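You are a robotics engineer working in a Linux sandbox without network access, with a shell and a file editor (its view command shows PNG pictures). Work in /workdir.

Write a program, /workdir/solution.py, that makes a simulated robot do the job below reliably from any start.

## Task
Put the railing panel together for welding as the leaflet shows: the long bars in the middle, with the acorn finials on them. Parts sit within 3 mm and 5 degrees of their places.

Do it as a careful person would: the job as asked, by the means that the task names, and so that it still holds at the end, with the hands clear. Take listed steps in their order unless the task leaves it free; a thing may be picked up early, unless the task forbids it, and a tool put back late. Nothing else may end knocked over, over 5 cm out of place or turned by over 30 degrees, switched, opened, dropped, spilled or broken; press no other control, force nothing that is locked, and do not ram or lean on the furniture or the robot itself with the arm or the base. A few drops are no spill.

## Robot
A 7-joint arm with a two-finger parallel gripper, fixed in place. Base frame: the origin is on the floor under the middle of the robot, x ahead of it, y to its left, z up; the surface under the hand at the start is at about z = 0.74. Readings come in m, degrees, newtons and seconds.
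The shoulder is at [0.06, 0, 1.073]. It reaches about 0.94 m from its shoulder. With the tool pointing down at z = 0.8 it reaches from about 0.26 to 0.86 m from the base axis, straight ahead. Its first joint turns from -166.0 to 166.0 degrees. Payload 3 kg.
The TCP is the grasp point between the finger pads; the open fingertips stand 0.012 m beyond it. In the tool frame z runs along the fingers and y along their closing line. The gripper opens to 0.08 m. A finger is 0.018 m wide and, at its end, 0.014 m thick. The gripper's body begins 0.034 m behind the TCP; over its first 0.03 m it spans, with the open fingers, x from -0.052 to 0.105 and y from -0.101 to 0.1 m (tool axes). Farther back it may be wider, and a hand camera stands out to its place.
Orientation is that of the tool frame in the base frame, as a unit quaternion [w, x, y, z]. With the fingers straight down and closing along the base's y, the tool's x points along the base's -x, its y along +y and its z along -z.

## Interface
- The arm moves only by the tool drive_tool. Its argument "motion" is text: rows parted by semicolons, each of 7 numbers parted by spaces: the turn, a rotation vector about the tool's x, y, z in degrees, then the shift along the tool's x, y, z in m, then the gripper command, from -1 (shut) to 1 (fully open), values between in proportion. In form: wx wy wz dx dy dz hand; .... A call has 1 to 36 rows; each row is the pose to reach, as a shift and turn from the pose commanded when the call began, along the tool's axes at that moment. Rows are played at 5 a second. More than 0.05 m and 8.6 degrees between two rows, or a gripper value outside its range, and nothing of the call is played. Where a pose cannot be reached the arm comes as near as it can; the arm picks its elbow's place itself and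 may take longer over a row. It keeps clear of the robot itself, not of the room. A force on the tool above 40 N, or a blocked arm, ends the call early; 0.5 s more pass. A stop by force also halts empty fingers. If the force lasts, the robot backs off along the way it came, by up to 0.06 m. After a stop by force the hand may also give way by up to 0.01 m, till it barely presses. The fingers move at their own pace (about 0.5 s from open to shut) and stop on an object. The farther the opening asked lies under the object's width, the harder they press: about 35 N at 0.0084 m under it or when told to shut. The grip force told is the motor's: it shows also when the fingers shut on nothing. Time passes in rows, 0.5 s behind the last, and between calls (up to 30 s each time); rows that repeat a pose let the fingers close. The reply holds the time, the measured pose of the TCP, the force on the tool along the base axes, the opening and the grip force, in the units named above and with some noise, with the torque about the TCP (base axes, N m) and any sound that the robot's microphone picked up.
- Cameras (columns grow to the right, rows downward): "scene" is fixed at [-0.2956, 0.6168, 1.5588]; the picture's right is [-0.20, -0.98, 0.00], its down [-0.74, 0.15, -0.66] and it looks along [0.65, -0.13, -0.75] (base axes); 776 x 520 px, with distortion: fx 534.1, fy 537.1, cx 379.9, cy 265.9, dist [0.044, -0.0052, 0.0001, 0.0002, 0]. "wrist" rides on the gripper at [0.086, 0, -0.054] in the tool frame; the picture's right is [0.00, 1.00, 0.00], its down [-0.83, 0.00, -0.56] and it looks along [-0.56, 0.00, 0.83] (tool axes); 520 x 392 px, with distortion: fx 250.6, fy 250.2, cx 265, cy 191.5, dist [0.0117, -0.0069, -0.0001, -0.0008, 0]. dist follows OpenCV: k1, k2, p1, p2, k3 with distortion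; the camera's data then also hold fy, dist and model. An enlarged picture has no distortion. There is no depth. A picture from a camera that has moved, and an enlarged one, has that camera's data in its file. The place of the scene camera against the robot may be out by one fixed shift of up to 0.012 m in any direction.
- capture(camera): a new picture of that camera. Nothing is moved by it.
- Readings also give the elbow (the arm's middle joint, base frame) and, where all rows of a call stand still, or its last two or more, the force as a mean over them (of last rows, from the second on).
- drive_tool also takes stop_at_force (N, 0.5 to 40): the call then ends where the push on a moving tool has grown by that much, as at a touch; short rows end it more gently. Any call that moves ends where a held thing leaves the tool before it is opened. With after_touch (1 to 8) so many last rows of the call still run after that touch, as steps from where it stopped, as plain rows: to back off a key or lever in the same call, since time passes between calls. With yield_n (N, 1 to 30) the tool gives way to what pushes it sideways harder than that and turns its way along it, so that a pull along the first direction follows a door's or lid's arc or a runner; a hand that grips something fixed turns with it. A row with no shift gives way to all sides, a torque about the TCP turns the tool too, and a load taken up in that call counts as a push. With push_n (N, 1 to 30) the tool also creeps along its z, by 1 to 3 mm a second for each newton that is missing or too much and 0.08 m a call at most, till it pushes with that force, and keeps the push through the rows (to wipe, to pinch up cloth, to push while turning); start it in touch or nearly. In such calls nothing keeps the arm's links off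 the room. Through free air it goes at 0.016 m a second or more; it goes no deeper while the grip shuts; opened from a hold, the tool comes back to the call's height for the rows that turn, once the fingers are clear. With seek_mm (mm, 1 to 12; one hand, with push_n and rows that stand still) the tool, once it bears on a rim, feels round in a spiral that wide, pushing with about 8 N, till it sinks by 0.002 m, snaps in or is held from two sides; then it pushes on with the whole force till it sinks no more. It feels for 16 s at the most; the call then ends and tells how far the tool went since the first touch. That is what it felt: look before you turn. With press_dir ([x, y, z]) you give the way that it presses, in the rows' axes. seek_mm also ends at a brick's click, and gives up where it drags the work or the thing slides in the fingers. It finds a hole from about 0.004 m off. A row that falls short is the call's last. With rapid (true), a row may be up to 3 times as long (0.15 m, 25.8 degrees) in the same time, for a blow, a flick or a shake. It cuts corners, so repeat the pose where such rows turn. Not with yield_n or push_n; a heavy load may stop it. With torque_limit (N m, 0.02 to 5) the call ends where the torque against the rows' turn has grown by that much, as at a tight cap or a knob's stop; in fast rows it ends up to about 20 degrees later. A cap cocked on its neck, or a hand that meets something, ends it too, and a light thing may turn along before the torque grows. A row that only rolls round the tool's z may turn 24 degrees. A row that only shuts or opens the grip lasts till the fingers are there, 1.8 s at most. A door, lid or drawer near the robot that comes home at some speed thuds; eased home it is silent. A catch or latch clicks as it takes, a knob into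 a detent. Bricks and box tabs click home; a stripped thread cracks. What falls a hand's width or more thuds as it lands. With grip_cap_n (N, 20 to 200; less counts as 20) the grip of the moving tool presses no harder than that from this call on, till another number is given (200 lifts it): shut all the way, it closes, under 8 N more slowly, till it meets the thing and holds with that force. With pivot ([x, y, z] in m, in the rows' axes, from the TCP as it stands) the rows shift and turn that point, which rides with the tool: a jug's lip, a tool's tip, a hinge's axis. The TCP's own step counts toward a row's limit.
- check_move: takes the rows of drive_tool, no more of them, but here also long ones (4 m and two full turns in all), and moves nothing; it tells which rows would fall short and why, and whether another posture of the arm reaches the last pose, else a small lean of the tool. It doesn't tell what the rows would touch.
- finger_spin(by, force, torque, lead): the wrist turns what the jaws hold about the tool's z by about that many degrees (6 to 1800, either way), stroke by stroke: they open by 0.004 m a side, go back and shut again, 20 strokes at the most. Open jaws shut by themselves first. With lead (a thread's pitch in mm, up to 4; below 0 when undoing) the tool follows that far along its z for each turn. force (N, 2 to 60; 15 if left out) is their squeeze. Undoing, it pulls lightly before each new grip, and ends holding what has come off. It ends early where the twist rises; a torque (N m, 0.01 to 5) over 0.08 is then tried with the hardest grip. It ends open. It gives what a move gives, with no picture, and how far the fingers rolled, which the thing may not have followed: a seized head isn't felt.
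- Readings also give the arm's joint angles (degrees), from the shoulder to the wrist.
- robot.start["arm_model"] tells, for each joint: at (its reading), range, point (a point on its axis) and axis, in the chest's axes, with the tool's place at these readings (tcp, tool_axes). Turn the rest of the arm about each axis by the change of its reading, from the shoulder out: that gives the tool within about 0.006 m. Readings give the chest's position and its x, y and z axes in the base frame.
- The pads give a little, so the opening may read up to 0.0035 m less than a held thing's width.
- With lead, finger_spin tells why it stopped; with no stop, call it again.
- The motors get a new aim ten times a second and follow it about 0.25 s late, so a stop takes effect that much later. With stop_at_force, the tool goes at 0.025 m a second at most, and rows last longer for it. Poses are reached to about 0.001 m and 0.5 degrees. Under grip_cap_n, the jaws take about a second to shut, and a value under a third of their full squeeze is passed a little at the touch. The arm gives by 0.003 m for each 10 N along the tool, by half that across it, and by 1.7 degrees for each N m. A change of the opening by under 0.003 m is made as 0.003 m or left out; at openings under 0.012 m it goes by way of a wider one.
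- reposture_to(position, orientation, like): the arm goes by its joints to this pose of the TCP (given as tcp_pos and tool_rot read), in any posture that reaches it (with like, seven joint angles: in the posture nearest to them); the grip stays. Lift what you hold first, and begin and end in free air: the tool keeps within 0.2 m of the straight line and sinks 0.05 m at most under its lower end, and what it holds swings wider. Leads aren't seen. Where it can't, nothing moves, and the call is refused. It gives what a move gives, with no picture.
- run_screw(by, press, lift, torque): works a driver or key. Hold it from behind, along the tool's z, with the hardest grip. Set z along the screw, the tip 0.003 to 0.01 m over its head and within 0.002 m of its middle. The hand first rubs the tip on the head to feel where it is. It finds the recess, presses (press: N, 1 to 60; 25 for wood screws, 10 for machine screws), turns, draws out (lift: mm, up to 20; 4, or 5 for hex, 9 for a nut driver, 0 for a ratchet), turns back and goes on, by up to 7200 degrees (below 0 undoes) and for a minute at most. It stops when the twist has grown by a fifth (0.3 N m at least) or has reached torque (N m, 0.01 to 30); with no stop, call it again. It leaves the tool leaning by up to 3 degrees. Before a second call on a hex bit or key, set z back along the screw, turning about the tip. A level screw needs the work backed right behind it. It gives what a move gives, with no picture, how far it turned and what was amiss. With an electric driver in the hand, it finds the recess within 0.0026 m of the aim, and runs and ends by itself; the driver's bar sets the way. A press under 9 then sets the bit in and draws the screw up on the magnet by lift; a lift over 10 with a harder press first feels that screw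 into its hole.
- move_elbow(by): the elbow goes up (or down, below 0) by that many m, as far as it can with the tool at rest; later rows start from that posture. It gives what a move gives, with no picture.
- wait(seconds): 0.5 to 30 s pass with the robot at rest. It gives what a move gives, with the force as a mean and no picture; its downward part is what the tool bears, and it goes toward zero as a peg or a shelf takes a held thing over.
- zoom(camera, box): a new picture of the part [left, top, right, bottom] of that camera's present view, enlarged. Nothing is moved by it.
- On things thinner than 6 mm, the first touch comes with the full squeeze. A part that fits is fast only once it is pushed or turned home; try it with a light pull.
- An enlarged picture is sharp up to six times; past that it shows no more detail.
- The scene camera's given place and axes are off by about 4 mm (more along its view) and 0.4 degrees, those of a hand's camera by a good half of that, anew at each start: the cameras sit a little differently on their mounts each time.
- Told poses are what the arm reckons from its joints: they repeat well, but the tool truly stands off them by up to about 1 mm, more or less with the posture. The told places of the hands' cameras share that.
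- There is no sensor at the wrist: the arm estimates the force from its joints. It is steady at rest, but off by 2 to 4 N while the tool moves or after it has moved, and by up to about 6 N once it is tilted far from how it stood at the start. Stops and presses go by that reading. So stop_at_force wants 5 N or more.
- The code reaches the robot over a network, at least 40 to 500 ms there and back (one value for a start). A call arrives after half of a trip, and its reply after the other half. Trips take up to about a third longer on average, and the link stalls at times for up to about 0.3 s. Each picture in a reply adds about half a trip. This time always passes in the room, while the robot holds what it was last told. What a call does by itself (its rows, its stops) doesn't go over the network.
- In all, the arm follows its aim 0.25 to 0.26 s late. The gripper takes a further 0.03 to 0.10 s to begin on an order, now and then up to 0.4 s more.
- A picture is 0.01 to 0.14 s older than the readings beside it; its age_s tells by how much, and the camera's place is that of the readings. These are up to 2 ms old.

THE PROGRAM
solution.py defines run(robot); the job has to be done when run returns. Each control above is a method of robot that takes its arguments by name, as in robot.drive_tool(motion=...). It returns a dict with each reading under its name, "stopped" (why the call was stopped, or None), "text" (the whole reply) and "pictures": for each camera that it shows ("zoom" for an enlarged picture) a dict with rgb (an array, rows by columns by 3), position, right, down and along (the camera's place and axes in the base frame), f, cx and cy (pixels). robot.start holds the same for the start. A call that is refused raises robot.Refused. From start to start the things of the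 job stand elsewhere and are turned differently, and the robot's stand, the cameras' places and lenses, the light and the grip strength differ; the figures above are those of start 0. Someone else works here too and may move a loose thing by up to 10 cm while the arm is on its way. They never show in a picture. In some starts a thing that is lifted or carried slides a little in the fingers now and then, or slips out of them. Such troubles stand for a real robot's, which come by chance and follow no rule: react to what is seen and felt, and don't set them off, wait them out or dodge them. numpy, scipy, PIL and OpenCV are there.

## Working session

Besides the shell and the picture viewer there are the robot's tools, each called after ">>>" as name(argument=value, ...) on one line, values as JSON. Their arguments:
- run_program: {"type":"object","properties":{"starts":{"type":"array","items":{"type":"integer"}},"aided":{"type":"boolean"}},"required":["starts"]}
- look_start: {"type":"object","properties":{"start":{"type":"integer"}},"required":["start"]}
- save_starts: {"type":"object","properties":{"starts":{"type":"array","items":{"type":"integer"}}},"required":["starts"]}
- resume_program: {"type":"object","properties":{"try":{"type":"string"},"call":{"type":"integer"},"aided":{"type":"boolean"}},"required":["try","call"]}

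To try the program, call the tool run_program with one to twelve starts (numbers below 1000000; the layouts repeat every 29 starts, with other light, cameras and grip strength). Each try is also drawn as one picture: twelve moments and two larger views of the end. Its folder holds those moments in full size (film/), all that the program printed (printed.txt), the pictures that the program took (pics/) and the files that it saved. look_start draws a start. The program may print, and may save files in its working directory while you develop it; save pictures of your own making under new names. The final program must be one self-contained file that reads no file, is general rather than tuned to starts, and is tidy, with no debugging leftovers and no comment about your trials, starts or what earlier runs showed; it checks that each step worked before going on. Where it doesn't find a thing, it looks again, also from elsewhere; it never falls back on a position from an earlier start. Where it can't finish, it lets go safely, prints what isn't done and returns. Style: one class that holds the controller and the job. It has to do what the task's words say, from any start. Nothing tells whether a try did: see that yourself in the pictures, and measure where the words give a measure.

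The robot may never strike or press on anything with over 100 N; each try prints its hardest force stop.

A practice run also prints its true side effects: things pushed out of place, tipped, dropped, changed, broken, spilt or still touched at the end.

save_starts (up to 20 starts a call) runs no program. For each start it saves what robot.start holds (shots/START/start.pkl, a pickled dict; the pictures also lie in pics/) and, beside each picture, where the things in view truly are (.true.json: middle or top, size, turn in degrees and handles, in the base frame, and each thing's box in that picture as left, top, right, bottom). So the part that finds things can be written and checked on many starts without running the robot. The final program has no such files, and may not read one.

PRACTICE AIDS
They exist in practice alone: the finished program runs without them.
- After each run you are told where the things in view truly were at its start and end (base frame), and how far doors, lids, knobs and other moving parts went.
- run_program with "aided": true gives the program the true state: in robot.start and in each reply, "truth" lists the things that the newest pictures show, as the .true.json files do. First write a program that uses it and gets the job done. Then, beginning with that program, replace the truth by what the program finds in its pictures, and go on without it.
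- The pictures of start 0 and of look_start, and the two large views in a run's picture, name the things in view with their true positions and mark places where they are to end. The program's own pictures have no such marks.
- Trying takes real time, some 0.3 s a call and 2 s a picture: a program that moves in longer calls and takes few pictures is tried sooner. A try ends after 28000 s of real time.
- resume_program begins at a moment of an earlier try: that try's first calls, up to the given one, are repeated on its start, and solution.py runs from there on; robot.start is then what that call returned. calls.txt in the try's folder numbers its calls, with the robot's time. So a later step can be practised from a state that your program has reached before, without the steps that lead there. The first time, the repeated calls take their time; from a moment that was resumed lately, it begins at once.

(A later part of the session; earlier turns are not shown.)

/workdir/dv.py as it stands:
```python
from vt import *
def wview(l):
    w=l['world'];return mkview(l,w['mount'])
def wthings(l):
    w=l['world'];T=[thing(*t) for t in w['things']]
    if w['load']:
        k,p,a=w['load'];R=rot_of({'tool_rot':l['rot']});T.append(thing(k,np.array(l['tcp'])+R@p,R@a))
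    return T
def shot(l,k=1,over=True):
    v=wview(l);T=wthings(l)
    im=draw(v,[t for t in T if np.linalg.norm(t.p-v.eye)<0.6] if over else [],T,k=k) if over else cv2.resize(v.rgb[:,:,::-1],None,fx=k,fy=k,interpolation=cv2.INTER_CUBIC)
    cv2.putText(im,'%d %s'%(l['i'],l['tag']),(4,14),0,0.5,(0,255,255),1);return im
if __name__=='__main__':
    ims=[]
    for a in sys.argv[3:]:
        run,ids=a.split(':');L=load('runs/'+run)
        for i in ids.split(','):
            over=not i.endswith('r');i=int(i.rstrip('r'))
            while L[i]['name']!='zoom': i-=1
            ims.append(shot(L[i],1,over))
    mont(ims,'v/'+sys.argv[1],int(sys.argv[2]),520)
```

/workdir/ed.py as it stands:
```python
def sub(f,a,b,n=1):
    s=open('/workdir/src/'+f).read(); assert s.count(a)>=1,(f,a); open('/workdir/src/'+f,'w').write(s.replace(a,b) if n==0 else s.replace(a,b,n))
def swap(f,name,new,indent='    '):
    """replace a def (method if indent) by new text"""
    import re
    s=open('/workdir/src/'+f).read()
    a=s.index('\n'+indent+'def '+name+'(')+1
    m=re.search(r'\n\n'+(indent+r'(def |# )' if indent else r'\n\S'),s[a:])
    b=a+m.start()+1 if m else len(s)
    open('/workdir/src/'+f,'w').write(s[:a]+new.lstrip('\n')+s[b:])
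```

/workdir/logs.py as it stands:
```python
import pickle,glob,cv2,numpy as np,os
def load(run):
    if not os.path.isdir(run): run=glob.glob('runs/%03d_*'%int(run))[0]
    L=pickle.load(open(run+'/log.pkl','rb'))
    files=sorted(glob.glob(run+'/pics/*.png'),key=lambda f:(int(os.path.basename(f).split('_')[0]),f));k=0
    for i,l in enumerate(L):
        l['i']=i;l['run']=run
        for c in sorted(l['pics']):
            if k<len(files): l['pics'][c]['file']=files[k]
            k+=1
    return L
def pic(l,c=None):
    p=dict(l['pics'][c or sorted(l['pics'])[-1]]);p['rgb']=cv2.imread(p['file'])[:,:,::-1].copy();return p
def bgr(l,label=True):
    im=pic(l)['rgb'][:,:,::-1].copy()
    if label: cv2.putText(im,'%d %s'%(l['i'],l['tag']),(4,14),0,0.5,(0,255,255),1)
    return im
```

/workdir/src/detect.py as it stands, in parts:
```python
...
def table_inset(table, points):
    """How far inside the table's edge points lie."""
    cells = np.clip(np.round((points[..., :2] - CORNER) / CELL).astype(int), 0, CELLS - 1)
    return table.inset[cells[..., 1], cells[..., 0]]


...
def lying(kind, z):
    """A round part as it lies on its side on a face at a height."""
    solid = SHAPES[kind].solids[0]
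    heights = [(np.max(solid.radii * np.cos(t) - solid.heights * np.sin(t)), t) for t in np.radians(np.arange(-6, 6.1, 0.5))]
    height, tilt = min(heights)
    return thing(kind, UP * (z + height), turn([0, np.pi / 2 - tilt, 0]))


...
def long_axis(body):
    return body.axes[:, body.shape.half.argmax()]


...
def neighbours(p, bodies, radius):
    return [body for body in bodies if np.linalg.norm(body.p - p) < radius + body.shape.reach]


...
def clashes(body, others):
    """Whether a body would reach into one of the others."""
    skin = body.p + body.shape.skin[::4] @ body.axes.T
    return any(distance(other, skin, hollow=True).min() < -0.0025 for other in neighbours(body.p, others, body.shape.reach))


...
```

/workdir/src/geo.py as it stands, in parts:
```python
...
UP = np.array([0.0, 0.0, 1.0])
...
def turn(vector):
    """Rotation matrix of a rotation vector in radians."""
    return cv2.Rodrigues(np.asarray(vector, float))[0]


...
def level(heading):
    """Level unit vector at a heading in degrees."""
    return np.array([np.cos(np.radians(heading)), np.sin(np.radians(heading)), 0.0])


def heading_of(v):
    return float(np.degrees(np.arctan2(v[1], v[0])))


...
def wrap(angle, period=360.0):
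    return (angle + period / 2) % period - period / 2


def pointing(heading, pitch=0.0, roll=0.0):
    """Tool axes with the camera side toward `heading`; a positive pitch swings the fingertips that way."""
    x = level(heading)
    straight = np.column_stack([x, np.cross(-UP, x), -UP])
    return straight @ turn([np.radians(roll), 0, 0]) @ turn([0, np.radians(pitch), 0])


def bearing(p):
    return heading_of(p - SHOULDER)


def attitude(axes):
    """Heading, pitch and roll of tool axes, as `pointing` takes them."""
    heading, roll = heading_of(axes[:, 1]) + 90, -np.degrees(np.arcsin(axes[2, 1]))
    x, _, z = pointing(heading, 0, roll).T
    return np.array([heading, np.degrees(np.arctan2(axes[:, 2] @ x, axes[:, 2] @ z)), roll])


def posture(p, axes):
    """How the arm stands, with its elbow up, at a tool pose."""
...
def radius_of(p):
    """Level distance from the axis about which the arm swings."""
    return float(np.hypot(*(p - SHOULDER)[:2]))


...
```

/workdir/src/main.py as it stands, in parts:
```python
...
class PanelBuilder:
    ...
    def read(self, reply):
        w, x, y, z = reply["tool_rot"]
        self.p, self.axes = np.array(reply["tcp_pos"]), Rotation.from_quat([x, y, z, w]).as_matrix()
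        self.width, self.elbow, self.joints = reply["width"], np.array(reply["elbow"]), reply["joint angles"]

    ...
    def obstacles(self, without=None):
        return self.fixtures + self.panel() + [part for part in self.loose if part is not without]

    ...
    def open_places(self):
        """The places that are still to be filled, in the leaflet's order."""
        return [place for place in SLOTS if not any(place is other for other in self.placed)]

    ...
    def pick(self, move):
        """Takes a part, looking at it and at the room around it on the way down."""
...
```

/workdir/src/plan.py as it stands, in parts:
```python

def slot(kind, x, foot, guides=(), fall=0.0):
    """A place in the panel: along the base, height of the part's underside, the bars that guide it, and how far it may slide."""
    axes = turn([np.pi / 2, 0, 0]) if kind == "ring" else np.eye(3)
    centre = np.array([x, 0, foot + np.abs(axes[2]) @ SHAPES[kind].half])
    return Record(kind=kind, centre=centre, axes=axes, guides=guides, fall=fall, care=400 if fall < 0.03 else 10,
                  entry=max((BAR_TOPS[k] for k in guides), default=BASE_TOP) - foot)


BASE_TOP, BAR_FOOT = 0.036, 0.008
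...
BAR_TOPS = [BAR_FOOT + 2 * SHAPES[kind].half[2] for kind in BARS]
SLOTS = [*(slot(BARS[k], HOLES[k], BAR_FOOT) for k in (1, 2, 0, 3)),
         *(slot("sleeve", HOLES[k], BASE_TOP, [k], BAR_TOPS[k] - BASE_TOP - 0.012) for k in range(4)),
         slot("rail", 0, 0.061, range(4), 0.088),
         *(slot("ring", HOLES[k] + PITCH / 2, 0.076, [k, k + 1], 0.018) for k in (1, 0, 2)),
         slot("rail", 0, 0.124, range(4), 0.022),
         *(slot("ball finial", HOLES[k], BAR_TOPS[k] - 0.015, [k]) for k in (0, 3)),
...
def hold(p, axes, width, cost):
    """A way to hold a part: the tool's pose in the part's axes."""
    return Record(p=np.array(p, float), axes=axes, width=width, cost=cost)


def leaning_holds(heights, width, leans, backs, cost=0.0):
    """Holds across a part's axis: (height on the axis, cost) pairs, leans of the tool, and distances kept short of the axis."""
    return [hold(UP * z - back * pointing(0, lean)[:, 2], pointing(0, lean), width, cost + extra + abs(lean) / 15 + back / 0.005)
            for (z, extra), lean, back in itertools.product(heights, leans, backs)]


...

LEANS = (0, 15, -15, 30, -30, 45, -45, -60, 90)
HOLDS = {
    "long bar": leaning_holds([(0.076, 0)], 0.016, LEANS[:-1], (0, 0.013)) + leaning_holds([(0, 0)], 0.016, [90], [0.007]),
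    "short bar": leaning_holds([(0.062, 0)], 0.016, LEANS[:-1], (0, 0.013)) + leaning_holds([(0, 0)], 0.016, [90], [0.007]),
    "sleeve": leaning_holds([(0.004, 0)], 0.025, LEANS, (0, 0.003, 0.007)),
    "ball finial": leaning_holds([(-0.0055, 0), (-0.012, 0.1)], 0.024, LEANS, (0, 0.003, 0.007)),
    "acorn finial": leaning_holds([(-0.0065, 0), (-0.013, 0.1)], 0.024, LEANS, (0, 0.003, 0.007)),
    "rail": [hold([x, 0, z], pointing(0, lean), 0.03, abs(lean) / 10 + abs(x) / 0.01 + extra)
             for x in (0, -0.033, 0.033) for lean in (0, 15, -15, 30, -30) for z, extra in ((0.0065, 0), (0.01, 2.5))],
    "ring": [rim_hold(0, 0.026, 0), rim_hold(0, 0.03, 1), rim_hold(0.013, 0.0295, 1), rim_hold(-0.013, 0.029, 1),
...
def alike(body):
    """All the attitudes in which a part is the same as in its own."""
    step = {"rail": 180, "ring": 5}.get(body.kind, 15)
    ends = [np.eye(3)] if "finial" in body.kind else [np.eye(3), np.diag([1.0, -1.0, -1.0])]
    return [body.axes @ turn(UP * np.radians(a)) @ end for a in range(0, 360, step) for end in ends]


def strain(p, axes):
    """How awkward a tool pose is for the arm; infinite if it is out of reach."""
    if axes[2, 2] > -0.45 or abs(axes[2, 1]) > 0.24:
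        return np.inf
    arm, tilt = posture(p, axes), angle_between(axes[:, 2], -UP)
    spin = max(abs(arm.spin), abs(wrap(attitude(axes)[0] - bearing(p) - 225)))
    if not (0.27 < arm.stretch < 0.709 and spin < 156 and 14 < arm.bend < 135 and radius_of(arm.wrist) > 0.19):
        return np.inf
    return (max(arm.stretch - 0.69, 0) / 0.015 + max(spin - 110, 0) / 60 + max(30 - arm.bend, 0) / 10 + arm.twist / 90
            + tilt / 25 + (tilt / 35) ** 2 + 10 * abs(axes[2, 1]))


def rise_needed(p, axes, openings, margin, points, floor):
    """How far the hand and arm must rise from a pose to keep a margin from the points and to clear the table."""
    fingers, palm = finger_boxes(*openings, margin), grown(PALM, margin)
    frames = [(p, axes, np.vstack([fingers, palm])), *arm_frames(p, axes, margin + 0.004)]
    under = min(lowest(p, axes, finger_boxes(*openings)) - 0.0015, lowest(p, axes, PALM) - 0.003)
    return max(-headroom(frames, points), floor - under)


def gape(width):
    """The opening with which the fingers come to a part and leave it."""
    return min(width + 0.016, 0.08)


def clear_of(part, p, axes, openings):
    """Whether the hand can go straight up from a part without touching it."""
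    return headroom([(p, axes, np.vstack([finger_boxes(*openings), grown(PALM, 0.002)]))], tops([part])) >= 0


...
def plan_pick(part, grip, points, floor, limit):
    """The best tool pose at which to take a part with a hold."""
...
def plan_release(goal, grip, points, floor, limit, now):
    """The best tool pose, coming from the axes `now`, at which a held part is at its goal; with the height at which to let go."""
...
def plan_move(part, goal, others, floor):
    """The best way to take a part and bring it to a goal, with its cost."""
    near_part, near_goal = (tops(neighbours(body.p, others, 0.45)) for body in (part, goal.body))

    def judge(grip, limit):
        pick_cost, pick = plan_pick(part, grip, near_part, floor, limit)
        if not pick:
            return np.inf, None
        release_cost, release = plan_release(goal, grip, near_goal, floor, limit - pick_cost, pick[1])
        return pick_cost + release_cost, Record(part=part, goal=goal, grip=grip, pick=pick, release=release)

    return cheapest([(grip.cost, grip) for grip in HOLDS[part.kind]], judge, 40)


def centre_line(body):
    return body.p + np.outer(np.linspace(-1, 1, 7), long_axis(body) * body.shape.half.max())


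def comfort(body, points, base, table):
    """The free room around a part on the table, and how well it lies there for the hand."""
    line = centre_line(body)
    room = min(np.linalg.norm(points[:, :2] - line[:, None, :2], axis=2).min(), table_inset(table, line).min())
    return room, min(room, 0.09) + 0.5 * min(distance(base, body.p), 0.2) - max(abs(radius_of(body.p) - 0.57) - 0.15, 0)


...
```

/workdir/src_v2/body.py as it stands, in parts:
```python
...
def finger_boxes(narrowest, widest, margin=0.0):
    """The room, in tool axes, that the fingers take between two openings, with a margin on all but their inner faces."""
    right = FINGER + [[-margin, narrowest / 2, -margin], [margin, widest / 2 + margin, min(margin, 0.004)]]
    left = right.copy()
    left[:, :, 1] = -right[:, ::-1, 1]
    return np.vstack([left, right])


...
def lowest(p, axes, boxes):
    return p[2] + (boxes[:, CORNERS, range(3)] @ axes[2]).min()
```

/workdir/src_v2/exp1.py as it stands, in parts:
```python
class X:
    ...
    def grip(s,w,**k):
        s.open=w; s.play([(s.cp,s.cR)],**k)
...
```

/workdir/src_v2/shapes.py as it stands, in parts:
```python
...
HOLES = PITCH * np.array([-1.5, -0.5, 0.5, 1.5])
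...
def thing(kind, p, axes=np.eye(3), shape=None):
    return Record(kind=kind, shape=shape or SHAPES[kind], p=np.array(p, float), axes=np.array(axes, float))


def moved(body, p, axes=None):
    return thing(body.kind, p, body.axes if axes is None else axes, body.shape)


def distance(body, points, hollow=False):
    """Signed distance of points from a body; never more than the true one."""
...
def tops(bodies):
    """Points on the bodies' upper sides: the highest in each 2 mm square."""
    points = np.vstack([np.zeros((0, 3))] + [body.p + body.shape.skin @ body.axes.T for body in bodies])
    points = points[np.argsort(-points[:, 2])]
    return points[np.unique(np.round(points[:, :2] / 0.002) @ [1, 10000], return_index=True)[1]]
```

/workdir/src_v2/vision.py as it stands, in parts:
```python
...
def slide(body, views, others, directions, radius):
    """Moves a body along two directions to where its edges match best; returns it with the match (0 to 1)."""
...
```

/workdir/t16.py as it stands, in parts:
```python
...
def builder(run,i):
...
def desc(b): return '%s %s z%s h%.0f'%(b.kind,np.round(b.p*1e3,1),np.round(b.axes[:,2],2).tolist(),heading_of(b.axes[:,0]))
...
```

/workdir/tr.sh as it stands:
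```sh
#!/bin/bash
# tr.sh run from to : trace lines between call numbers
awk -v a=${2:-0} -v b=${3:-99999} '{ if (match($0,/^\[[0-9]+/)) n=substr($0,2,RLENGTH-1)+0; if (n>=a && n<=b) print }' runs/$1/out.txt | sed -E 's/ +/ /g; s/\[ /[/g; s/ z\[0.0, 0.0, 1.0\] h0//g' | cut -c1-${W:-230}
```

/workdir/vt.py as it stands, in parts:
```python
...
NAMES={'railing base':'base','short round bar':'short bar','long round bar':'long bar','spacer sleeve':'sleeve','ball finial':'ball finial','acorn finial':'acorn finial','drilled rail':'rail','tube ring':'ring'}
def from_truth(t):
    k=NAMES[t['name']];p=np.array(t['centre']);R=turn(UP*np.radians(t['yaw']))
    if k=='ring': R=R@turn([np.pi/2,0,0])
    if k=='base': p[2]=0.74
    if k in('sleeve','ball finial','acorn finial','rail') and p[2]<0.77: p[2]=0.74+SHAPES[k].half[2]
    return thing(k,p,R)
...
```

```bash
cd /workdir && cat > t18.py <<'E'
from t16 import *
B=builder('010_start33',772);place=B.open_places()[0]
print(B.floor)
for part in [p for p in B.loose if p.kind=='ball finial']:
    print(desc(part), 'ideal',desc(lying(part.kind,B.floor)));oth=B.obstacles(without=part);pts=tops(oth)
    for g in HOLDS[part.kind]:
        best=None
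        for axes in alike(part):
            A=axes@g.axes;p=part.p+axes@g.p
            if abs(A[2,1])<0.15 and strain(p,A)<np.inf:
                o=(gape(g.width),)*2
                r=(attitude(A).round(),round(strain(p,A),1),round(rise_needed(p,A,o,0.003,pts,B.floor)*1e3,1),round(rise_needed(p,A,o,0.003,pts[:0],B.floor)*1e3,1),clear_of(part,p,A,o))
                if best is None or r[2]<best[2]: best=r
        if best: print('  ',round(attitude(g.axes)[1]),(g.p*1e3).round(1),best)
E
python t18.py; W=200 ./tr.sh 010_start33 700 800
```

```text
0.7393692727204154
ball finial [777.3 380.6 752.4] z[0.94, -0.34, 0.06] h-20 ideal ball finial [  0.    0.  752.8] z[1.0, 0.0, 0.06] h0
ball finial [515.5 263.  752.6] z[-0.36, -0.93, 0.05] h-151 ideal ball finial [  0.    0.  752.8] z[1.0, 0.0, 0.06] h0
   30 [-0.  -0.  -5.5] (array([249., -57.,  -2.]), np.float64(6.9), np.float64(186.7), np.float64(53.5), np.True_)
   30 [-1.5 -0.  -2.9] (array([249., -57.,  -2.]), np.float64(6.9), np.float64(181.1), np.float64(51.9), np.True_)
   30 [-3.5 -0.   0.6] (array([249., -57.,  -2.]), np.float64(6.9), np.float64(174.6), np.float64(49.7), np.True_)
   45 [-0.  -0.  -5.5] (array([249., -42.,  -2.]), np.float64(4.8), np.float64(171.6), np.float64(28.4), np.True_)
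   45 [-2.1 -0.  -3.4] (array([249., -42.,  -2.]), np.float64(4.8), np.float64(169.4), np.float64(26.2), np.True_)
   45 [-4.9 -0.  -0.6] (array([249., -42.,  -2.]), np.float64(4.8), np.float64(169.4), np.float64(23.2), np.True_)
   90 [-0.  -0.  -5.5] (array([249.,   3.,  -2.]), np.float64(1.1), np.float64(141.2), np.float64(2.2), np.True_)
   90 [-3.  -0.  -5.5] (array([249.,   3.,  -2.]), np.float64(1.1), np.float64(138.2), np.float64(-0.8), np.True_)
   90 [-7.  -0.  -5.5] (array([249.,   3.,  -2.]), np.float64(1.0), np.float64(134.2), np.float64(-4.8), np.True_)
   30 [ -0.  -0. -12.] (array([249., -57.,  -2.]), np.float64(6.9), np.float64(193.4), np.float64(53.8), np.False_)
   30 [-1.5 -0.  -9.4] (array([249., -57.,  -2.]), np.float64(6.9), np.float64(191.1), np.float64(52.2), np.True_)
   30 [-3.5 -0.  -5.9] (array([249., -57.,  -2.]), np.float64(6.9), np.float64(184.1), np.float64(50.0), np.True_)
   45 [ -0.  -0. -12.] (array([249., -42.,  -2.]), np.float64(4.8), np.float64(168.1), np.float64(28.7), np.True_)
   45 [-2.1 -0.  -9.9] (array([249., -42.,  -2.]), np.float64(4.8), np.float64(168.1), np.float64(26.5), np.True_)
   45 [-4.9 -0.  -7.1] (array([249., -42.,  -2.]), np.float64(4.8), np.float64(166.6), np.float64(23.5), np.True_)
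   90 [ -0.  -0. -12.] (array([249.,   3.,  -2.]), np.float64(1.0), np.float64(140.7), np.float64(2.5), np.True_)
   90 [ -3.  -0. -12.] (array([249.,   3.,  -2.]), np.float64(1.0), np.float64(137.7), np.float64(-0.5), np.True_)
   90 [ -7.  -0. -12.] (array([249.,   3.,  -2.]), np.float64(1.0), np.float64(133.7), np.float64(-4.5), np.True_)
[701 1892s] feel True [-0.1 0.1 0.3] [-0.1, 0.0, 0.1]
[703 1894s] gripped 0.0232 [0.79, 0.79, 0.8, 0.8]
[704 1899s] DROP ball finial line_up [556.3 252.7 937. ]
Setback: the ball finial slipped out of the fingers.
[725 1943s] study [183. 915. 754.4] ['unknown [165. 900. 754.4]'] [0.17]
[729 1954s] study [780. 381. 754.4] ['ball finial [777.3 380.6 752.4] z[0.94, -0.34, 0.06] h-20'] [0.6]
[729 1954s] survey cpu 695 missing {} ['leaflet', 'tray', 'rack', 'unknown'] base [441.9 291.5 739.3] z[0.0, 0.0, 1.0] h127
 acorn 582 536; acorn 467 554; ball 198 705; ball (toppled) 777 381
[729 1954s] ===== ball finial -0.099
[729 1954s] pick ball finial [198.3 704.8 762.5] att [0. 0. -0.] grip [-0. -0. -5.5] rel [-8.1 0. -0. ] 0.012 0
[736 1972s] feel True [0.1 0.6 0.2] [-1.2, -1.6, -1.2]
[738 1975s] gripped 0.0232 [0.9, 0.9, 0.91, 0.91]
Setback: the ball finial slipped out of the fingers.
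[757 2024s] study [516. 264. 754.4] ['unknown [513. 255. 754.4]'] [0.36]
[761 2044s] misfit ball finial inf [0.16, 0.17] [0.3 3.7 -0. ] [-0.2 -0.4 -0. ]
[765 2052s] study [537.6 213.7 760.3] {'on_ledges': True} ['unknown [513. 255. 754.4]'] [0.01, 0.01, 0.0, 0.01, 0.01, 0.34]
[769 2088s] study [497.8 216.6 830.3] {'on_ledges': True} ['ball finial [515.5 263. 752.6] z[-0.36, -0.93, 0.05] h-151'] [0.27, 0.0, 0.53, 0.53, 0.58]
[769 2088s] survey cpu 770 missing {} ['leaflet', 'tray', 'rack'] base [441.5 291.6 739.3] z[0.0, 0.0, 1.0] h127
 acorn 582 536; acorn 467 554; ball (toppled) 777 381; ball (toppled) 515 263
[769 2088s] ===== ball finial -0.099
[769 2088s] push ball finial [515.5 263. 752.6] z[-0.36, -0.93, 0.05] h-151
[769 2088s] plan None
[769 2088s] push ball finial [777.3 380.6 752.4] z[0.94, -0.34, 0.06] h-20
[769 2088s] plan None
Setback: the hand cannot get at the ball finial.
[787 2154s] study [120. 843. 754.4] [] []
[791 2160s] study [183. 909. 754.4] ['unknown [159. 894. 754.4]'] [0.17]
[791 2160s] survey cpu 808 missing {} ['leaflet', 'tray', 'rack', 'unknown'] base [442. 291.1 739.4] z[0.0, 0.0, 1.0] h127
 acorn 582 536; acorn 467 554; ball (toppled) 777 381; ball (toppled) 515 263
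[791 2160s] ===== ball finial -0.099
[791 2160s] push ball finial [515.5 263. 752.6] z[-0.36, -0.93, 0.05] h-151
[791 2160s] plan None
[791 2160s] push ball finial [777.3 380.6 752.4] z[0.94, -0.34, 0.06] h-20
[791 2160s] plan None
Setback: the hand cannot get at the ball finial.
```

```bash
cd /workdir && cat > t19.py <<'E'
from t16 import *
import collections
def dbg(B,part):
    others=B.obstacles(without=part);base,table=B.base,B.table
    points, own = tops(neighbours(part.p, others, 0.5)), tops([part])
    print(desc(part),'rel',(part.p-base.p)@base.axes*1e3,comfort(part, points, base, table))
    long = part.shape.half.max() > 0.05
    present = comfort(part, points, base, table)[1]
    for way in np.arange(0, 360, 90 if long else 22.5) + heading_of(long_axis(part)):
        ahead = level(way)
        opening = 0.05 if long and abs(ahead @ long_axis(part)) < 0.5 else 0.0
        start = part.p + ahead * (((own - part.p) @ ahead).min() - 0.017)
        g=[]
        for length in np.arange(0.02, 0.15, 0.04):
            body = moved(part, part.p + length * ahead)
            if clashes(body, others) or table_inset(table, centre_line(body)).min() < 0.03: break
            g.append(round((comfort(body, points, base, table)[1] - present)*1e3))
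        o=[]
        for heading, pitch in itertools.product((way, way + 180), (0, 20, -20, 40, -40)):
            axes = pointing(heading, pitch)
            height = table.z + 0.003 - lowest(np.zeros(3), axes, finger_boxes(0, 0));p=np.append(start[:2], height)
            o.append('-' if strain(p,axes)==np.inf else round(rise_needed(p,axes,(opening,)*2,0.003,np.vstack([points,own]),table.z)*1e3))
        print('  ',round(wrap(way-heading_of(base.axes[:,0]))),g,o)
B=builder('010_start33',772)
for part in [p for p in B.loose if p.kind=='ball finial']: dbg(B,part)
B=builder('010_start36',540)
for part in [p for p in B.loose if p.kind=='rail']: dbg(B,part)
E
python t19.py
```

```text
ball finial [777.3 380.6 752.4] z[0.94, -0.34, 0.06] h-20 rel [-130.57 -321.92   13.06] (np.float32(0.023126284), np.float32(0.0311182))
   -147 [] [58, 39, '-', 45, '-', 58, '-', 39, '-', 45]
   -125 [] [-2, -2, '-', 9, '-', -2, '-', -2, '-', '-']
   -102 [] [-2, -2, '-', '-', '-', -2, '-', -2, '-', '-']
   -80 [] [25, '-', '-', 3, '-', -2, '-', -2, '-', 19]
   -57 [] ['-', '-', '-', '-', '-', '-', '-', -2, '-', 19]
   -35 [] ['-', '-', '-', '-', '-', '-', '-', -2, '-', 19]
   -12 [] ['-', '-', '-', '-', '-', '-', '-', '-', '-', '-']
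   10 [] ['-', '-', '-', '-', '-', '-', '-', '-', '-', '-']
   33 [] ['-', '-', '-', '-', 101, '-', '-', '-', 101, '-']
   55 [29, 95, 147, 136] ['-', '-', '-', '-', 71, '-', '-', '-', 71, '-']
   78 [37, 113, 141, 122] ['-', '-', '-', '-', '-', '-', '-', '-', '-', '-']
   100 [36, 113, 141, 122] ['-', '-', '-', '-', 30, '-', '-', '-', 30, '-']
   123 [29, 94, 130, 138] ['-', '-', '-', '-', 29, '-', '-', '-', '-', '-']
   145 [23, 68, 105, 111] ['-', '-', '-', '-', '-', '-', '-', '-', '-', '-']
   168 [11, 32, 59, 63] ['-', '-', '-', '-', '-', '-', '-', '-', '-', '-']
   -170 [] ['-', 92, '-', 104, '-', '-', '-', 92, '-', 104]
ball finial [515.5 263.  752.6] z[-0.36, -0.93, 0.05] h-151 rel [-67.33 -41.94  13.31] (np.float64(0.002930098201333013), np.float64(0.013902450525213099))
   122 [] [142, 67, '-', 11, 180, '-', '-', '-', '-', '-']
   145 [] [142, 145, 147, 147, 180, '-', '-', '-', '-', '-']
   167 [] [142, 134, 146, 158, 156, 142, 146, '-', 149, '-']
   -170 [-3] [159, 159, 156, 173, 152, 159, 156, '-', 152, '-']
   -148 [-1, -5, 34, 92] [158, 169, 181, 172, 177, 158, 181, '-', 177, '-']
   -125 [6, 13, 62, 114] [186, '-', 182, 173, 178, 186, 182, '-', 178, 173]
   -103 [17, 31, 86, 135] [180, '-', 175, 174, 174, 180, 175, '-', 174, 174]
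   -80 [26, 53, 105, 142] [156, '-', 152, 147, 151, 156, 152, '-', 151, 147]
   -58 [25, 75, 126, 145] ['-', '-', '-', '-', '-', 160, 156, '-', 156, 153]
   -35 [17, 51, 86, 106] ['-', '-', '-', '-', '-', 160, 157, 161, 161, 155]
   -13 [6, 19, 32, 36] [139, 131, '-', 131, '-', 139, 134, 131, 146, 131]
   10 [] [114, 108, '-', 96, '-', 114, 116, 108, 137, 96]
   32 [] [138, 106, '-', 84, '-', 114, 126, 90, 165, 84]
   55 [] [138, 93, '-', 5, '-', 75, '-', 3, 154, 19]
   77 [] [137, 90, 166, 5, '-', 37, 101, -2, '-', 19]
   100 [] [110, 60, 138, 7, 174, 35, 107, -2, 139, 19]
rail [539.7  97.2 746.6] z[0.0, 0.0, 1.0] h40 rel [-10.88 -83.99   7.34] (np.float32(0.014990699), np.float64(0.046994991354306015))
   -4 [3, 13, 1, 2] ['-', '-', '-', '-', '-', '-', 105, '-', 127, 19]
   86 [] [65, -2, '-', 2, '-', 28, 20, -2, 117, 19]
   176 [] [73, 22, '-', 2, 132, '-', '-', '-', '-', '-']
   -94 [] ['-', 144, 18, 158, 19, '-', 47, '-', 24, '-']
```

```bash
cd /workdir && ls shots; ls; ls shots/3/pics; python -c "
import json;print(json.dumps(json.load(open('shots/3/pics/000_scene.true.json')))[:1500])"; grep -l "plan_move" t*.py
```

```text
0
1
10
11
12
13
14
2
3
4
5
6
7
8
9
cal.pkl
dv.py
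ed.py
fix.pkl
lib0.py
logs.py
meas.py
mk.sh
mont.py
ov.py
pics
runs
shots
show.py
solution.py
src
src_v1
src_v2
start0
t1.py
t10.py
t11.py
t12.py
t13.py
t14.py
t15.py
t16.py
t17.py
t18.py
t19.py
t2.py
t3.py
t4.py
t5.py
t6.py
t7.py
t8.py
t9.py
tr.sh
trk.py
v
vt.py
world0.pkl
world1.pkl
world10.pkl
world13.pkl
world3.pkl
world6.pkl
world7.pkl
world9.pkl
000_scene.json
000_scene.png
000_scene.true.json
000_wrist.json
000_wrist.png
000_wrist.true.json
{"time_s": 0.0, "things": [{"name": "railing base", "centre": [0.504, 0.33, 0.758], "size": [0.28, 0.12, 0.036], "yaw": -45.0, "tilt": 0, "foot_top_z": [0.74, 0.776], "box": [351, 214, 479, 344]}, {"name": "short round bar", "centre": [0.233, 0.594, 0.82], "size": [0.016, 0.016, 0.152], "yaw": -45.0, "tilt": 0, "foot_top_z": [0.744, 0.896], "box": [297, 370, 319, 450]}, {"name": "spacer sleeve", "centre": [0.396, 0.558, 0.752], "size": [0.025, 0.025, 0.025], "yaw": 42.0, "tilt": 0, "foot_top_z": [0.74, 0.765], "box": [296, 341, 315, 366]}, {"name": "ball finial", "centre": [0.512, 0.577, 0.763], "size": [0.028, 0.028, 0.047], "yaw": 24.0, "tilt": 0, "foot_top_z": [0.74, 0.787], "box": [262, 285, 282, 316]}, {"name": "long round bar", "centre": [0.339, 0.7, 0.834], "size": [0.016, 0.016, 0.18], "yaw": -45.0, "tilt": 0, "foot_top_z": [0.744, 0.924], "box": [177, 312, 215, 409]}, {"name": "spacer sleeve", "centre": [0.178, 0.483, 0.752], "size": [0.025, 0.025, 0.025], "yaw": 57.0, "tilt": 0, "foot_top_z": [0.74, 0.765], "box": [405, 448, 426, 478]}, {"name": "acorn finial", "centre": [0.441, 0.518, 0.764], "size": [0.027, 0.027, 0.049], "yaw": -139.0, "tilt": 0, "foot_top_z": [0.74, 0.789], "box": [313, 306, 331, 337]}, {"name": "long round bar", "centre": [0.269, 0.629, 0.834], "size": [0.016, 0.016, 0.18], "yaw": -45.0, "tilt":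 0, "foot_top_z": [0.744, 0.924], "box": [254, 338, 282, 436]}, {"name": "spacer sleeve", "centre": [0.567, 0.495, 0.752], "size": [0.025, 0.025, 0.025]
t16.py
t9.py
```

```bash
cd /workdir && cat t9.py; python - <<'E'
import json
for s in range(15):
    T=json.load(open(f'shots/{s}/pics/000_scene.true.json'))['things']
    b=[t for t in T if t['name']=='railing base'][0]
    import numpy as np
    be=np.degrees(np.arctan2(b['centre'][1],b['centre'][0]-.06))
    print(s,len(T),b['centre'],b['yaw'],'bearing %.0f rel %.0f r %.2f'%(be,(b['yaw']-be)%180,np.hypot(b['centre'][1],b['centre'][0]-.06)),sorted(set(t['name'] for t in T))[:0])
E
```

```text
exec(open('vt.py').read())
import sys
for st in map(int,sys.argv[1:]):
    known,n=pickle.load(open(f'world{st}.pkl','rb'));known=[thing(b.kind,b.p,b.axes) for b in known];base=known[1];loose=known[n:];fix=known[:n];print('start',st)
    for s in SLOTS:
        seat=thing(s.kind,base.p+base.axes@s.centre,base.axes@s.axes)
        goal=Record(body=seat,fall=s.fall,care=500 if s.kind=='ring' else 30)
        c=[b for b in loose if b.kind==s.kind]
        if not c: print('  missing',s.kind);continue
        b=c[0];rest=[o for o in loose if o is not b];t=time.time()
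        cost,m=plan_move(b,goal,fix+rest,fix+rest,.74)
        print('  %-12s rho %.2f cost %.1f t %.1f'%(s.kind,radius_of(b.p),cost,time.time()-t),*((attitude(m.pick[1]).round(),(attitude(m.release.axes)-[heading_of(base.axes[:,0]),0,0]).round(),'m',m.release.margin,'rise %.3f'%m.release.rise,m.grip.p*1e3) if m else ()))
        loose=rest;fix.append(seat)
0 16 [0.476, 0.409, 0.758] 144.0 bearing 45 rel 99 r 0.58 []
1 16 [0.456, 0.342, 0.758] -180.0 bearing 41 rel 139 r 0.52 []
2 16 [0.589, 0.244, 0.758] 63.0 bearing 25 rel 38 r 0.58 []
3 16 [0.504, 0.33, 0.758] -45.0 bearing 37 rel 98 r 0.55 []
4 16 [0.442, 0.292, 0.758] 127.0 bearing 37 rel 90 r 0.48 []
5 16 [0.276, 0.426, 0.758] 135.0 bearing 63 rel 72 r 0.48 []
6 16 [0.513, 0.298, 0.758] 142.0 bearing 33 rel 109 r 0.54 []
7 16 [0.489, 0.164, 0.758] -136.0 bearing 21 rel 23 r 0.46 []
8 16 [0.623, 0.328, 0.758] 54.0 bearing 30 rel 24 r 0.65 []
9 16 [0.496, -0.129, 0.758] -160.0 bearing -16 rel 36 r 0.45 []
10 16 [0.455, 0.326, 0.758] -133.0 bearing 40 rel 7 r 0.51 []
11 16 [0.535, -0.057, 0.758] -90.0 bearing -7 rel 97 r 0.48 []
12 16 [0.405, 0.382, 0.758] -54.0 bearing 48 rel 78 r 0.51 []
13 16 [0.284, -0.351, 0.758] 49.0 bearing -57 rel 106 r 0.42 []
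14 16 [0.441, -0.142, 0.758] 34.0 bearing -20 rel 54 r 0.41 []
```

```bash
cd /workdir && rm -rf src_v3 && cp -r src src_v3 && python - <<'E'
from ed import *
sub('plan.py','''def slot(kind, x, foot, guides=(), fall=0.0):
    """A place in the panel: along the base, height of the part's underside, the bars that guide it, and how far it may slide."""''',
'''def slot(kind, x, foot, guides=(), fall=0.0, care=400):
    """A place in the panel: along the base, and the height of the part's underside.

    With it go the bars that guide the part, how far it may slide down them by itself, and what each metre of that costs."""''')
sub('plan.py','fall=fall, care=400 if fall < 0.03 else 10,','fall=fall, care=care,')
sub('plan.py','''         *(slot("sleeve", HOLES[k], BASE_TOP, [k], BAR_TOPS[k] - BASE_TOP - 0.012) for k in range(4)),
         slot("rail", 0, 0.061, range(4), 0.088),''','''         *(slot("sleeve", HOLES[k], BASE_TOP, [k], 0.066, 150) for k in range(4)),
         slot("rail", 0, 0.061, range(4), 0.076, 250),''')
sub('plan.py','''LEANS = (0, 15, -15, 30, -30, 45, -45, -60, 90)
''','''def lying_holds(station, width, length):
    """Holds for a round part on its side, with the hand leaning over it: across it at a station on its axis, or by its ends."""
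    lay = turn([0, np.pi / 2, 0]).T
    return [hold(lay @ (at * level(0) + above * UP - above / 3 * level(heading)), lay @ pointing(heading, pitch), span, 8 + pitch / 20)
            for heading, at, span in ((0, station, width), (180, station, width), (90, 0, length))
            for pitch, above in ((0, 0.003), (25, 0.005), (42, 0.006), (54, 0.008))]


LEANS = (0, 15, -15, 30, -30, 45, -45, -60, 90)
''')
sub('plan.py','''leaning_holds([(0.004, 0)], 0.025, LEANS, (0, 0.003, 0.007)),''','''leaning_holds([(0.004, 0)], 0.025, (*LEANS, 54), (0, 0.003, 0.007)) + lying_holds(0, 0.025, 0.025),''')
sub('plan.py','''(-0.012, 0.1)], 0.024, LEANS, (0, 0.003, 0.007)),''','''(-0.012, 0.1)], 0.024, LEANS, (0, 0.003, 0.007)) + lying_holds(-0.012, 0.024, 0.047),''')
sub('plan.py','''(-0.013, 0.1)], 0.024, LEANS, (0, 0.003, 0.007)),''','''(-0.013, 0.1)], 0.024, LEANS, (0, 0.003, 0.007)) + lying_holds(-0.013, 0.024, 0.049),''')
sub('plan.py','((0.0065, 0), (0.01, 2.5))','((0.0072, 0), (0.01, 2.5))')
sub('plan.py','and 14 < arm.bend < 135 and','and 14 < arm.bend < 135 and arm.twist < 100 and')
sub('plan.py','finger_boxes(*openings)) - 0.0015,','finger_boxes(*openings)) - 0.0025,')
sub('plan.py','HOLDS[part.kind]], judge, 40)','HOLDS[part.kind]], judge, 60)')
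E
cat > t20.py <<'E'
exec(open('vt.py').read())
import sys,json
def world(st):
    T=json.load(open(f'shots/{st}/pics/000_scene.true.json'))['things'];T=[from_truth(t) for t in T if t['name'] in NAMES]
    base=[t for t in T if t.kind=='base'][0];bars=[t for t in T if 'bar' in t.kind]
    return base,[t for t in T if t is not base and 'bar' not in t.kind]
if __name__=='__main__':
  for st in map(int,sys.argv[1:]):
    base,loose=world(st);fix=[base];print('start',st,'rel %.0f'%((heading_of(base.axes[:,0])-bearing(base.p))%180))
    for s in SLOTS:
        seat=thing(s.kind,base.p+base.axes@s.centre,base.axes@s.axes)
        goal=Record(body=seat,fall=s.fall,care=s.care)
        c=[b for b in loose if b.kind==s.kind]
        if c and s.kind in('sleeve','rail'):
            t=time.time()
            cost,m,b=min(((*plan_move(b,goal,fix+[o for o in loose if o is not b],.74),b) for b in c),key=lambda x:x[0])
            print('  %-7s rho %.2f cost %.1f t %.1f'%(s.kind,radius_of(b.p),cost,time.time()-t),*((attitude(m.pick[1]).round(),'tw %.0f'%posture(*m.pick).twist,(attitude(m.release.axes)-[heading_of(base.axes[:,0]),0,0]).round(),'tw %.0f'%posture(m.release.p,m.release.axes).twist,'m',m.release.margin,'rise %.3f'%m.release.rise,m.grip.p*1e3) if m else ()))
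            loose=[o for o in loose if o is not b]
        elif c: loose=[o for o in loose if o is not c[0]]
        fix.append(seat)
E
python t20.py 0 2 8 10 13 14
```

```text
start 0 rel 99
  sleeve  rho 0.58 cost 16.9 t 18.3 [-87.  45.  -0.] tw 2 [45. 45. -0.] tw 15 m 0.003 rise 0.022 [-2.12  0.    6.12]
  sleeve  rho 0.56 cost 22.0 t 14.3 [-59.  45.  -0.] tw 27 [90. 45. -0.] tw 7 m 0.003 rise 0.050 [-4.95  0.    8.95]
  sleeve  rho 0.59 cost 22.2 t 8.8 [-41.  45.  -0.] tw 41 [90. 45. -0.] tw 4 m 0.003 rise 0.050 [-4.95  0.    8.95]
  sleeve  rho 0.81 cost 18.5 t 3.5 [12. 45. -0.] tw 67 [90. 45. -0.] tw 0 m 0.003 rise 0.022 [-4.95  0.    8.95]
  rail    rho 0.67 cost 31.7 t 2.5 [207.   0.  -0.] tw 0 [ 0.  0. -0.] tw 0 m 0.003 rise 0.068 [ 0.  0. 10.]
  rail    rho 0.79 cost 13.4 t 0.6 [-37.   0.  -0.] tw 0 [-180.    0.   -0.] tw 0 m 0.006 rise 0.021 [-33.    0.    7.2]
start 2 rel 38
  sleeve  rho 0.41 cost 17.7 t 16.4 [213.  45.  -0.] tw 3 [90. 45. -0.] tw 25 m 0.003 rise 0.022 [-4.95  0.    8.95]
  sleeve  rho 0.40 cost 21.9 t 14.1 [144.  45.  -0.] tw 24 [90. 45. -0.] tw 28 m 0.003 rise 0.050 [-4.95  0.    8.95]
  sleeve  rho 0.53 cost 22.9 t 8.5 [-31.  45.  -0.] tw 55 [-90.  45.  -0.] tw 88 m 0.003 rise 0.050 [-4.95  0.    8.95]
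  sleeve  rho 0.73 cost 17.5 t 3.9 [-35.  45.  -0.] tw 45 [-150.   45.   -0.] tw 35 m 0.003 rise 0.022 [-2.12  0.    6.12]
  rail    rho 0.61 cost 38.5 t 3.0 [228.  30.  -0.] tw 19 [180.  30.  -0.] tw 16 m 0.0015 rise 0.076 [-33.   0.  10.]
  rail    rho 0.61 cost inf t 1.4
start 8 rel 24
  sleeve  rho 0.59 cost 17.9 t 18.5 [228.  45.  -0.] tw 4 [90. 45. -0.] tw 35 m 0.003 rise 0.022 [-4.95  0.    8.95]
  sleeve  rho 0.76 cost 22.9 t 15.2 [-1. 45. -0.] tw 58 [-90.  45.  -0.] tw 75 m 0.003 rise 0.050 [-4.95  0.    8.95]
  sleeve  rho 0.47 cost 22.8 t 10.5 [-32.  45.  -0.] tw 72 [-90.  45.  -0.] tw 67 m 0.003 rise 0.050 [-4.95  0.    8.95]
  sleeve  rho 0.49 cost 19.1 t 5.8 [242.  45.  -0.] tw 13 [-105.   45.   -0.] tw 51 m 0.003 rise 0.022 [-4.95  0.    8.95]
  rail    rho 0.73 cost 20.2 t 1.8 [234.   0.  -0.] tw 0 [180.   0.  -0.] tw 0 m 0.003 rise 0.071 [0.  0.  7.2]
  rail    rho 0.72 cost inf t 1.4
start 10 rel 7
  sleeve  rho 0.56 cost 16.6 t 18.5 [269.  45.  -0.] tw 2 [45. 45. -0.] tw 28 m 0.003 rise 0.022 [-2.12  0.    6.12]
  sleeve  rho 0.57 cost 22.2 t 13.0 [-87.  45.  -0.] tw 2 [90. 45. -0.] tw 62 m 0.003 rise 0.050 [-4.95  0.    8.95]
  sleeve  rho 0.55 cost 22.3 t 8.7 [-79.  45.  -0.] tw 12 [90. 45. -0.] tw 66 m 0.003 rise 0.050 [-4.95  0.    8.95]
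  sleeve  rho 0.54 cost 18.2 t 3.2 [258.  45.  -0.] tw 3 [90. 45. -0.] tw 70 m 0.003 rise 0.022 [-4.95  0.    8.95]
  rail    rho 0.64 cost 36.9 t 1.5 [220.  30.  -0.] tw 5 [360.  30.  -0.] tw 3 m 0.0015 rise 0.076 [-33.   0.  10.]
  rail    rho 0.82 cost 19.6 t 0.3 [247. -15.  -0.] tw 17 [180. -15.  -0.] tw 2 m 0.006 rise 0.019 [33.  0. 10.]
start 13 rel 106
  sleeve  rho 0.37 cost 17.3 t 13.3 [159.  45.  -0.] tw 0 [75. 45. -0.] tw 7 m 0.003 rise 0.022 [-4.95  0.    8.95]
  sleeve  rho 0.53 cost 21.6 t 11.4 [176.  45.  -0.] tw 2 [90. 45. -0.] tw 11 m 0.003 rise 0.050 [-4.95  0.    8.95]
  sleeve  rho 0.29 cost 22.0 t 7.9 [199.  45.  -0.] tw 31 [90. 45. -0.] tw 7 m 0.003 rise 0.050 [-4.95  0.    8.95]
  sleeve  rho 0.29 cost 17.4 t 3.8 [57. 45. -0.] tw 32 [120.  45.  -0.] tw 19 m 0.003 rise 0.022 [-2.12  0.    6.12]
  rail    rho 0.60 cost 22.0 t 2.2 [252.   0.  -0.] tw 0 [180.   0.  -0.] tw 0 m 0.003 rise 0.071 [0.  0.  7.2]
  rail    rho 0.57 cost 13.9 t 0.6 [136.   0.  -0.] tw 0 [-0.  0. -0.] tw 0 m 0.006 rise 0.021 [-33.    0.    7.2]
start 14 rel 54
  sleeve  rho 0.51 cost 17.8 t 13.7 [237.  45.  -0.] tw 3 [90. 45. -0.] tw 13 m 0.003 rise 0.022 [-4.95  0.    8.95]
  sleeve  rho 0.43 cost 22.0 t 11.6 [227.  45.  -0.] tw 2 [90. 45. -0.] tw 18 m 0.003 rise 0.050 [-4.95  0.    8.95]
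  sleeve  rho 0.38 cost 22.3 t 9.8 [252.  45.  -0.] tw 19 [90. 45. -0.] tw 22 m 0.003 rise 0.050 [-4.95  0.    8.95]
  sleeve  rho 0.45 cost 18.5 t 5.4 [126.  45.  -0.] tw 42 [180.  45.  -0.] tw 25 m 0.003 rise 0.022 [-2.12  0.    6.12]
  rail    rho 0.67 cost 21.9 t 1.8 [267.   0.  -0.] tw 0 [180.   0.  -0.] tw 0 m 0.003 rise 0.071 [0.  0.  7.2]
  rail    rho 0.47 cost 19.1 t 0.8 [175.  15.  -0.] tw 14 [180.  15.  -0.] tw 16 m 0.006 rise 0.019 [-33.   0.  10.]
```

```bash
cd /workdir && cat > t21.py <<'E'
from t20 import *
from t16 import desc,mdesc
for st in (0,2,8,10):
    base,loose=world(st);print(st,[desc(b) for b in loose if b.kind=='rail'],desc(base))
    fix=[base]+[thing(s.kind,base.p+base.axes@s.centre,base.axes@s.axes) for s in SLOTS[:8]]
    for r in [b for b in loose if b.kind=='rail']:
        oth=[o for o in loose if o is not r and o.kind!='sleeve']
        line=centre_line(r)
        print('  ',[(o.kind,round(distance(o,line).min()*1e3)) for o in oth+fix[:1] if distance(o,line).min()<.13], round(plan_pick(r,HOLDS['rail'][0],tops(oth+fix),.74,60)[0],1))
    s=SLOTS[8];seat=thing(s.kind,base.p+base.axes@s.centre,base.axes@s.axes)
    c,m=plan_release(Record(body=seat,fall=s.fall,care=s.care),HOLDS['rail'][0],tops(fix),.74,60,np.eye(3));print('   rel',c,m and (m.margin,m.rise))
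E
python t21.py
```

```text
0 ['rail [748.  390.  747.5] z[0.0, 0.0, 1.0] h143', 'rail [700.  191.  747.5] z[0.0, 0.0, 1.0] h45'] base [476. 409. 740.] z[0.0, 0.0, 1.0] h144
   [('rail', 62), ('base', 86)] inf
   [('rail', 49), ('ring', 46)] inf
   rel 21.099999999999987 (0.003, np.float64(0.07079999999999996))
2 ['rail [658.  118.  747.5] z[0.0, 0.0, 1.0] h44', 'rail [665.   35.  747.5] z[0.0, 0.0, 1.0] h48'] base [589. 244. 740.] z[0.0, 0.0, 1.0] h63
   [('rail', 43), ('base', 37)] inf
   [('rail', 41), ('base', 103)] inf
   rel 21.099999999999987 (0.003, np.float64(0.07079999999999996))
8 ['rail [738.  234.  747.5] z[0.0, 0.0, 1.0] h44', 'rail [783.   91.  747.5] z[0.0, 0.0, 1.0] h54'] base [623. 328. 740.] z[0.0, 0.0, 1.0] h54
   [('rail', 98), ('base', 67)] inf
   [('rail', 97), ('ring', 124)] 0.0
   rel 21.100000034150934 (0.003, np.float64(0.07079999999999996))
10 ['rail [627.  306.  747.5] z[0.0, 0.0, 1.0] h40', 'rail [855.  209.  747.5] z[0.0, 0.0, 1.0] h67'] base [455. 326. 740.] z[0.0, 0.0, 1.0] h-133
   [('ring', 86), ('base', 79)] inf
   [] inf
   rel 21.663416087414788 (0.003, np.float64(0.07079999999999996))
```

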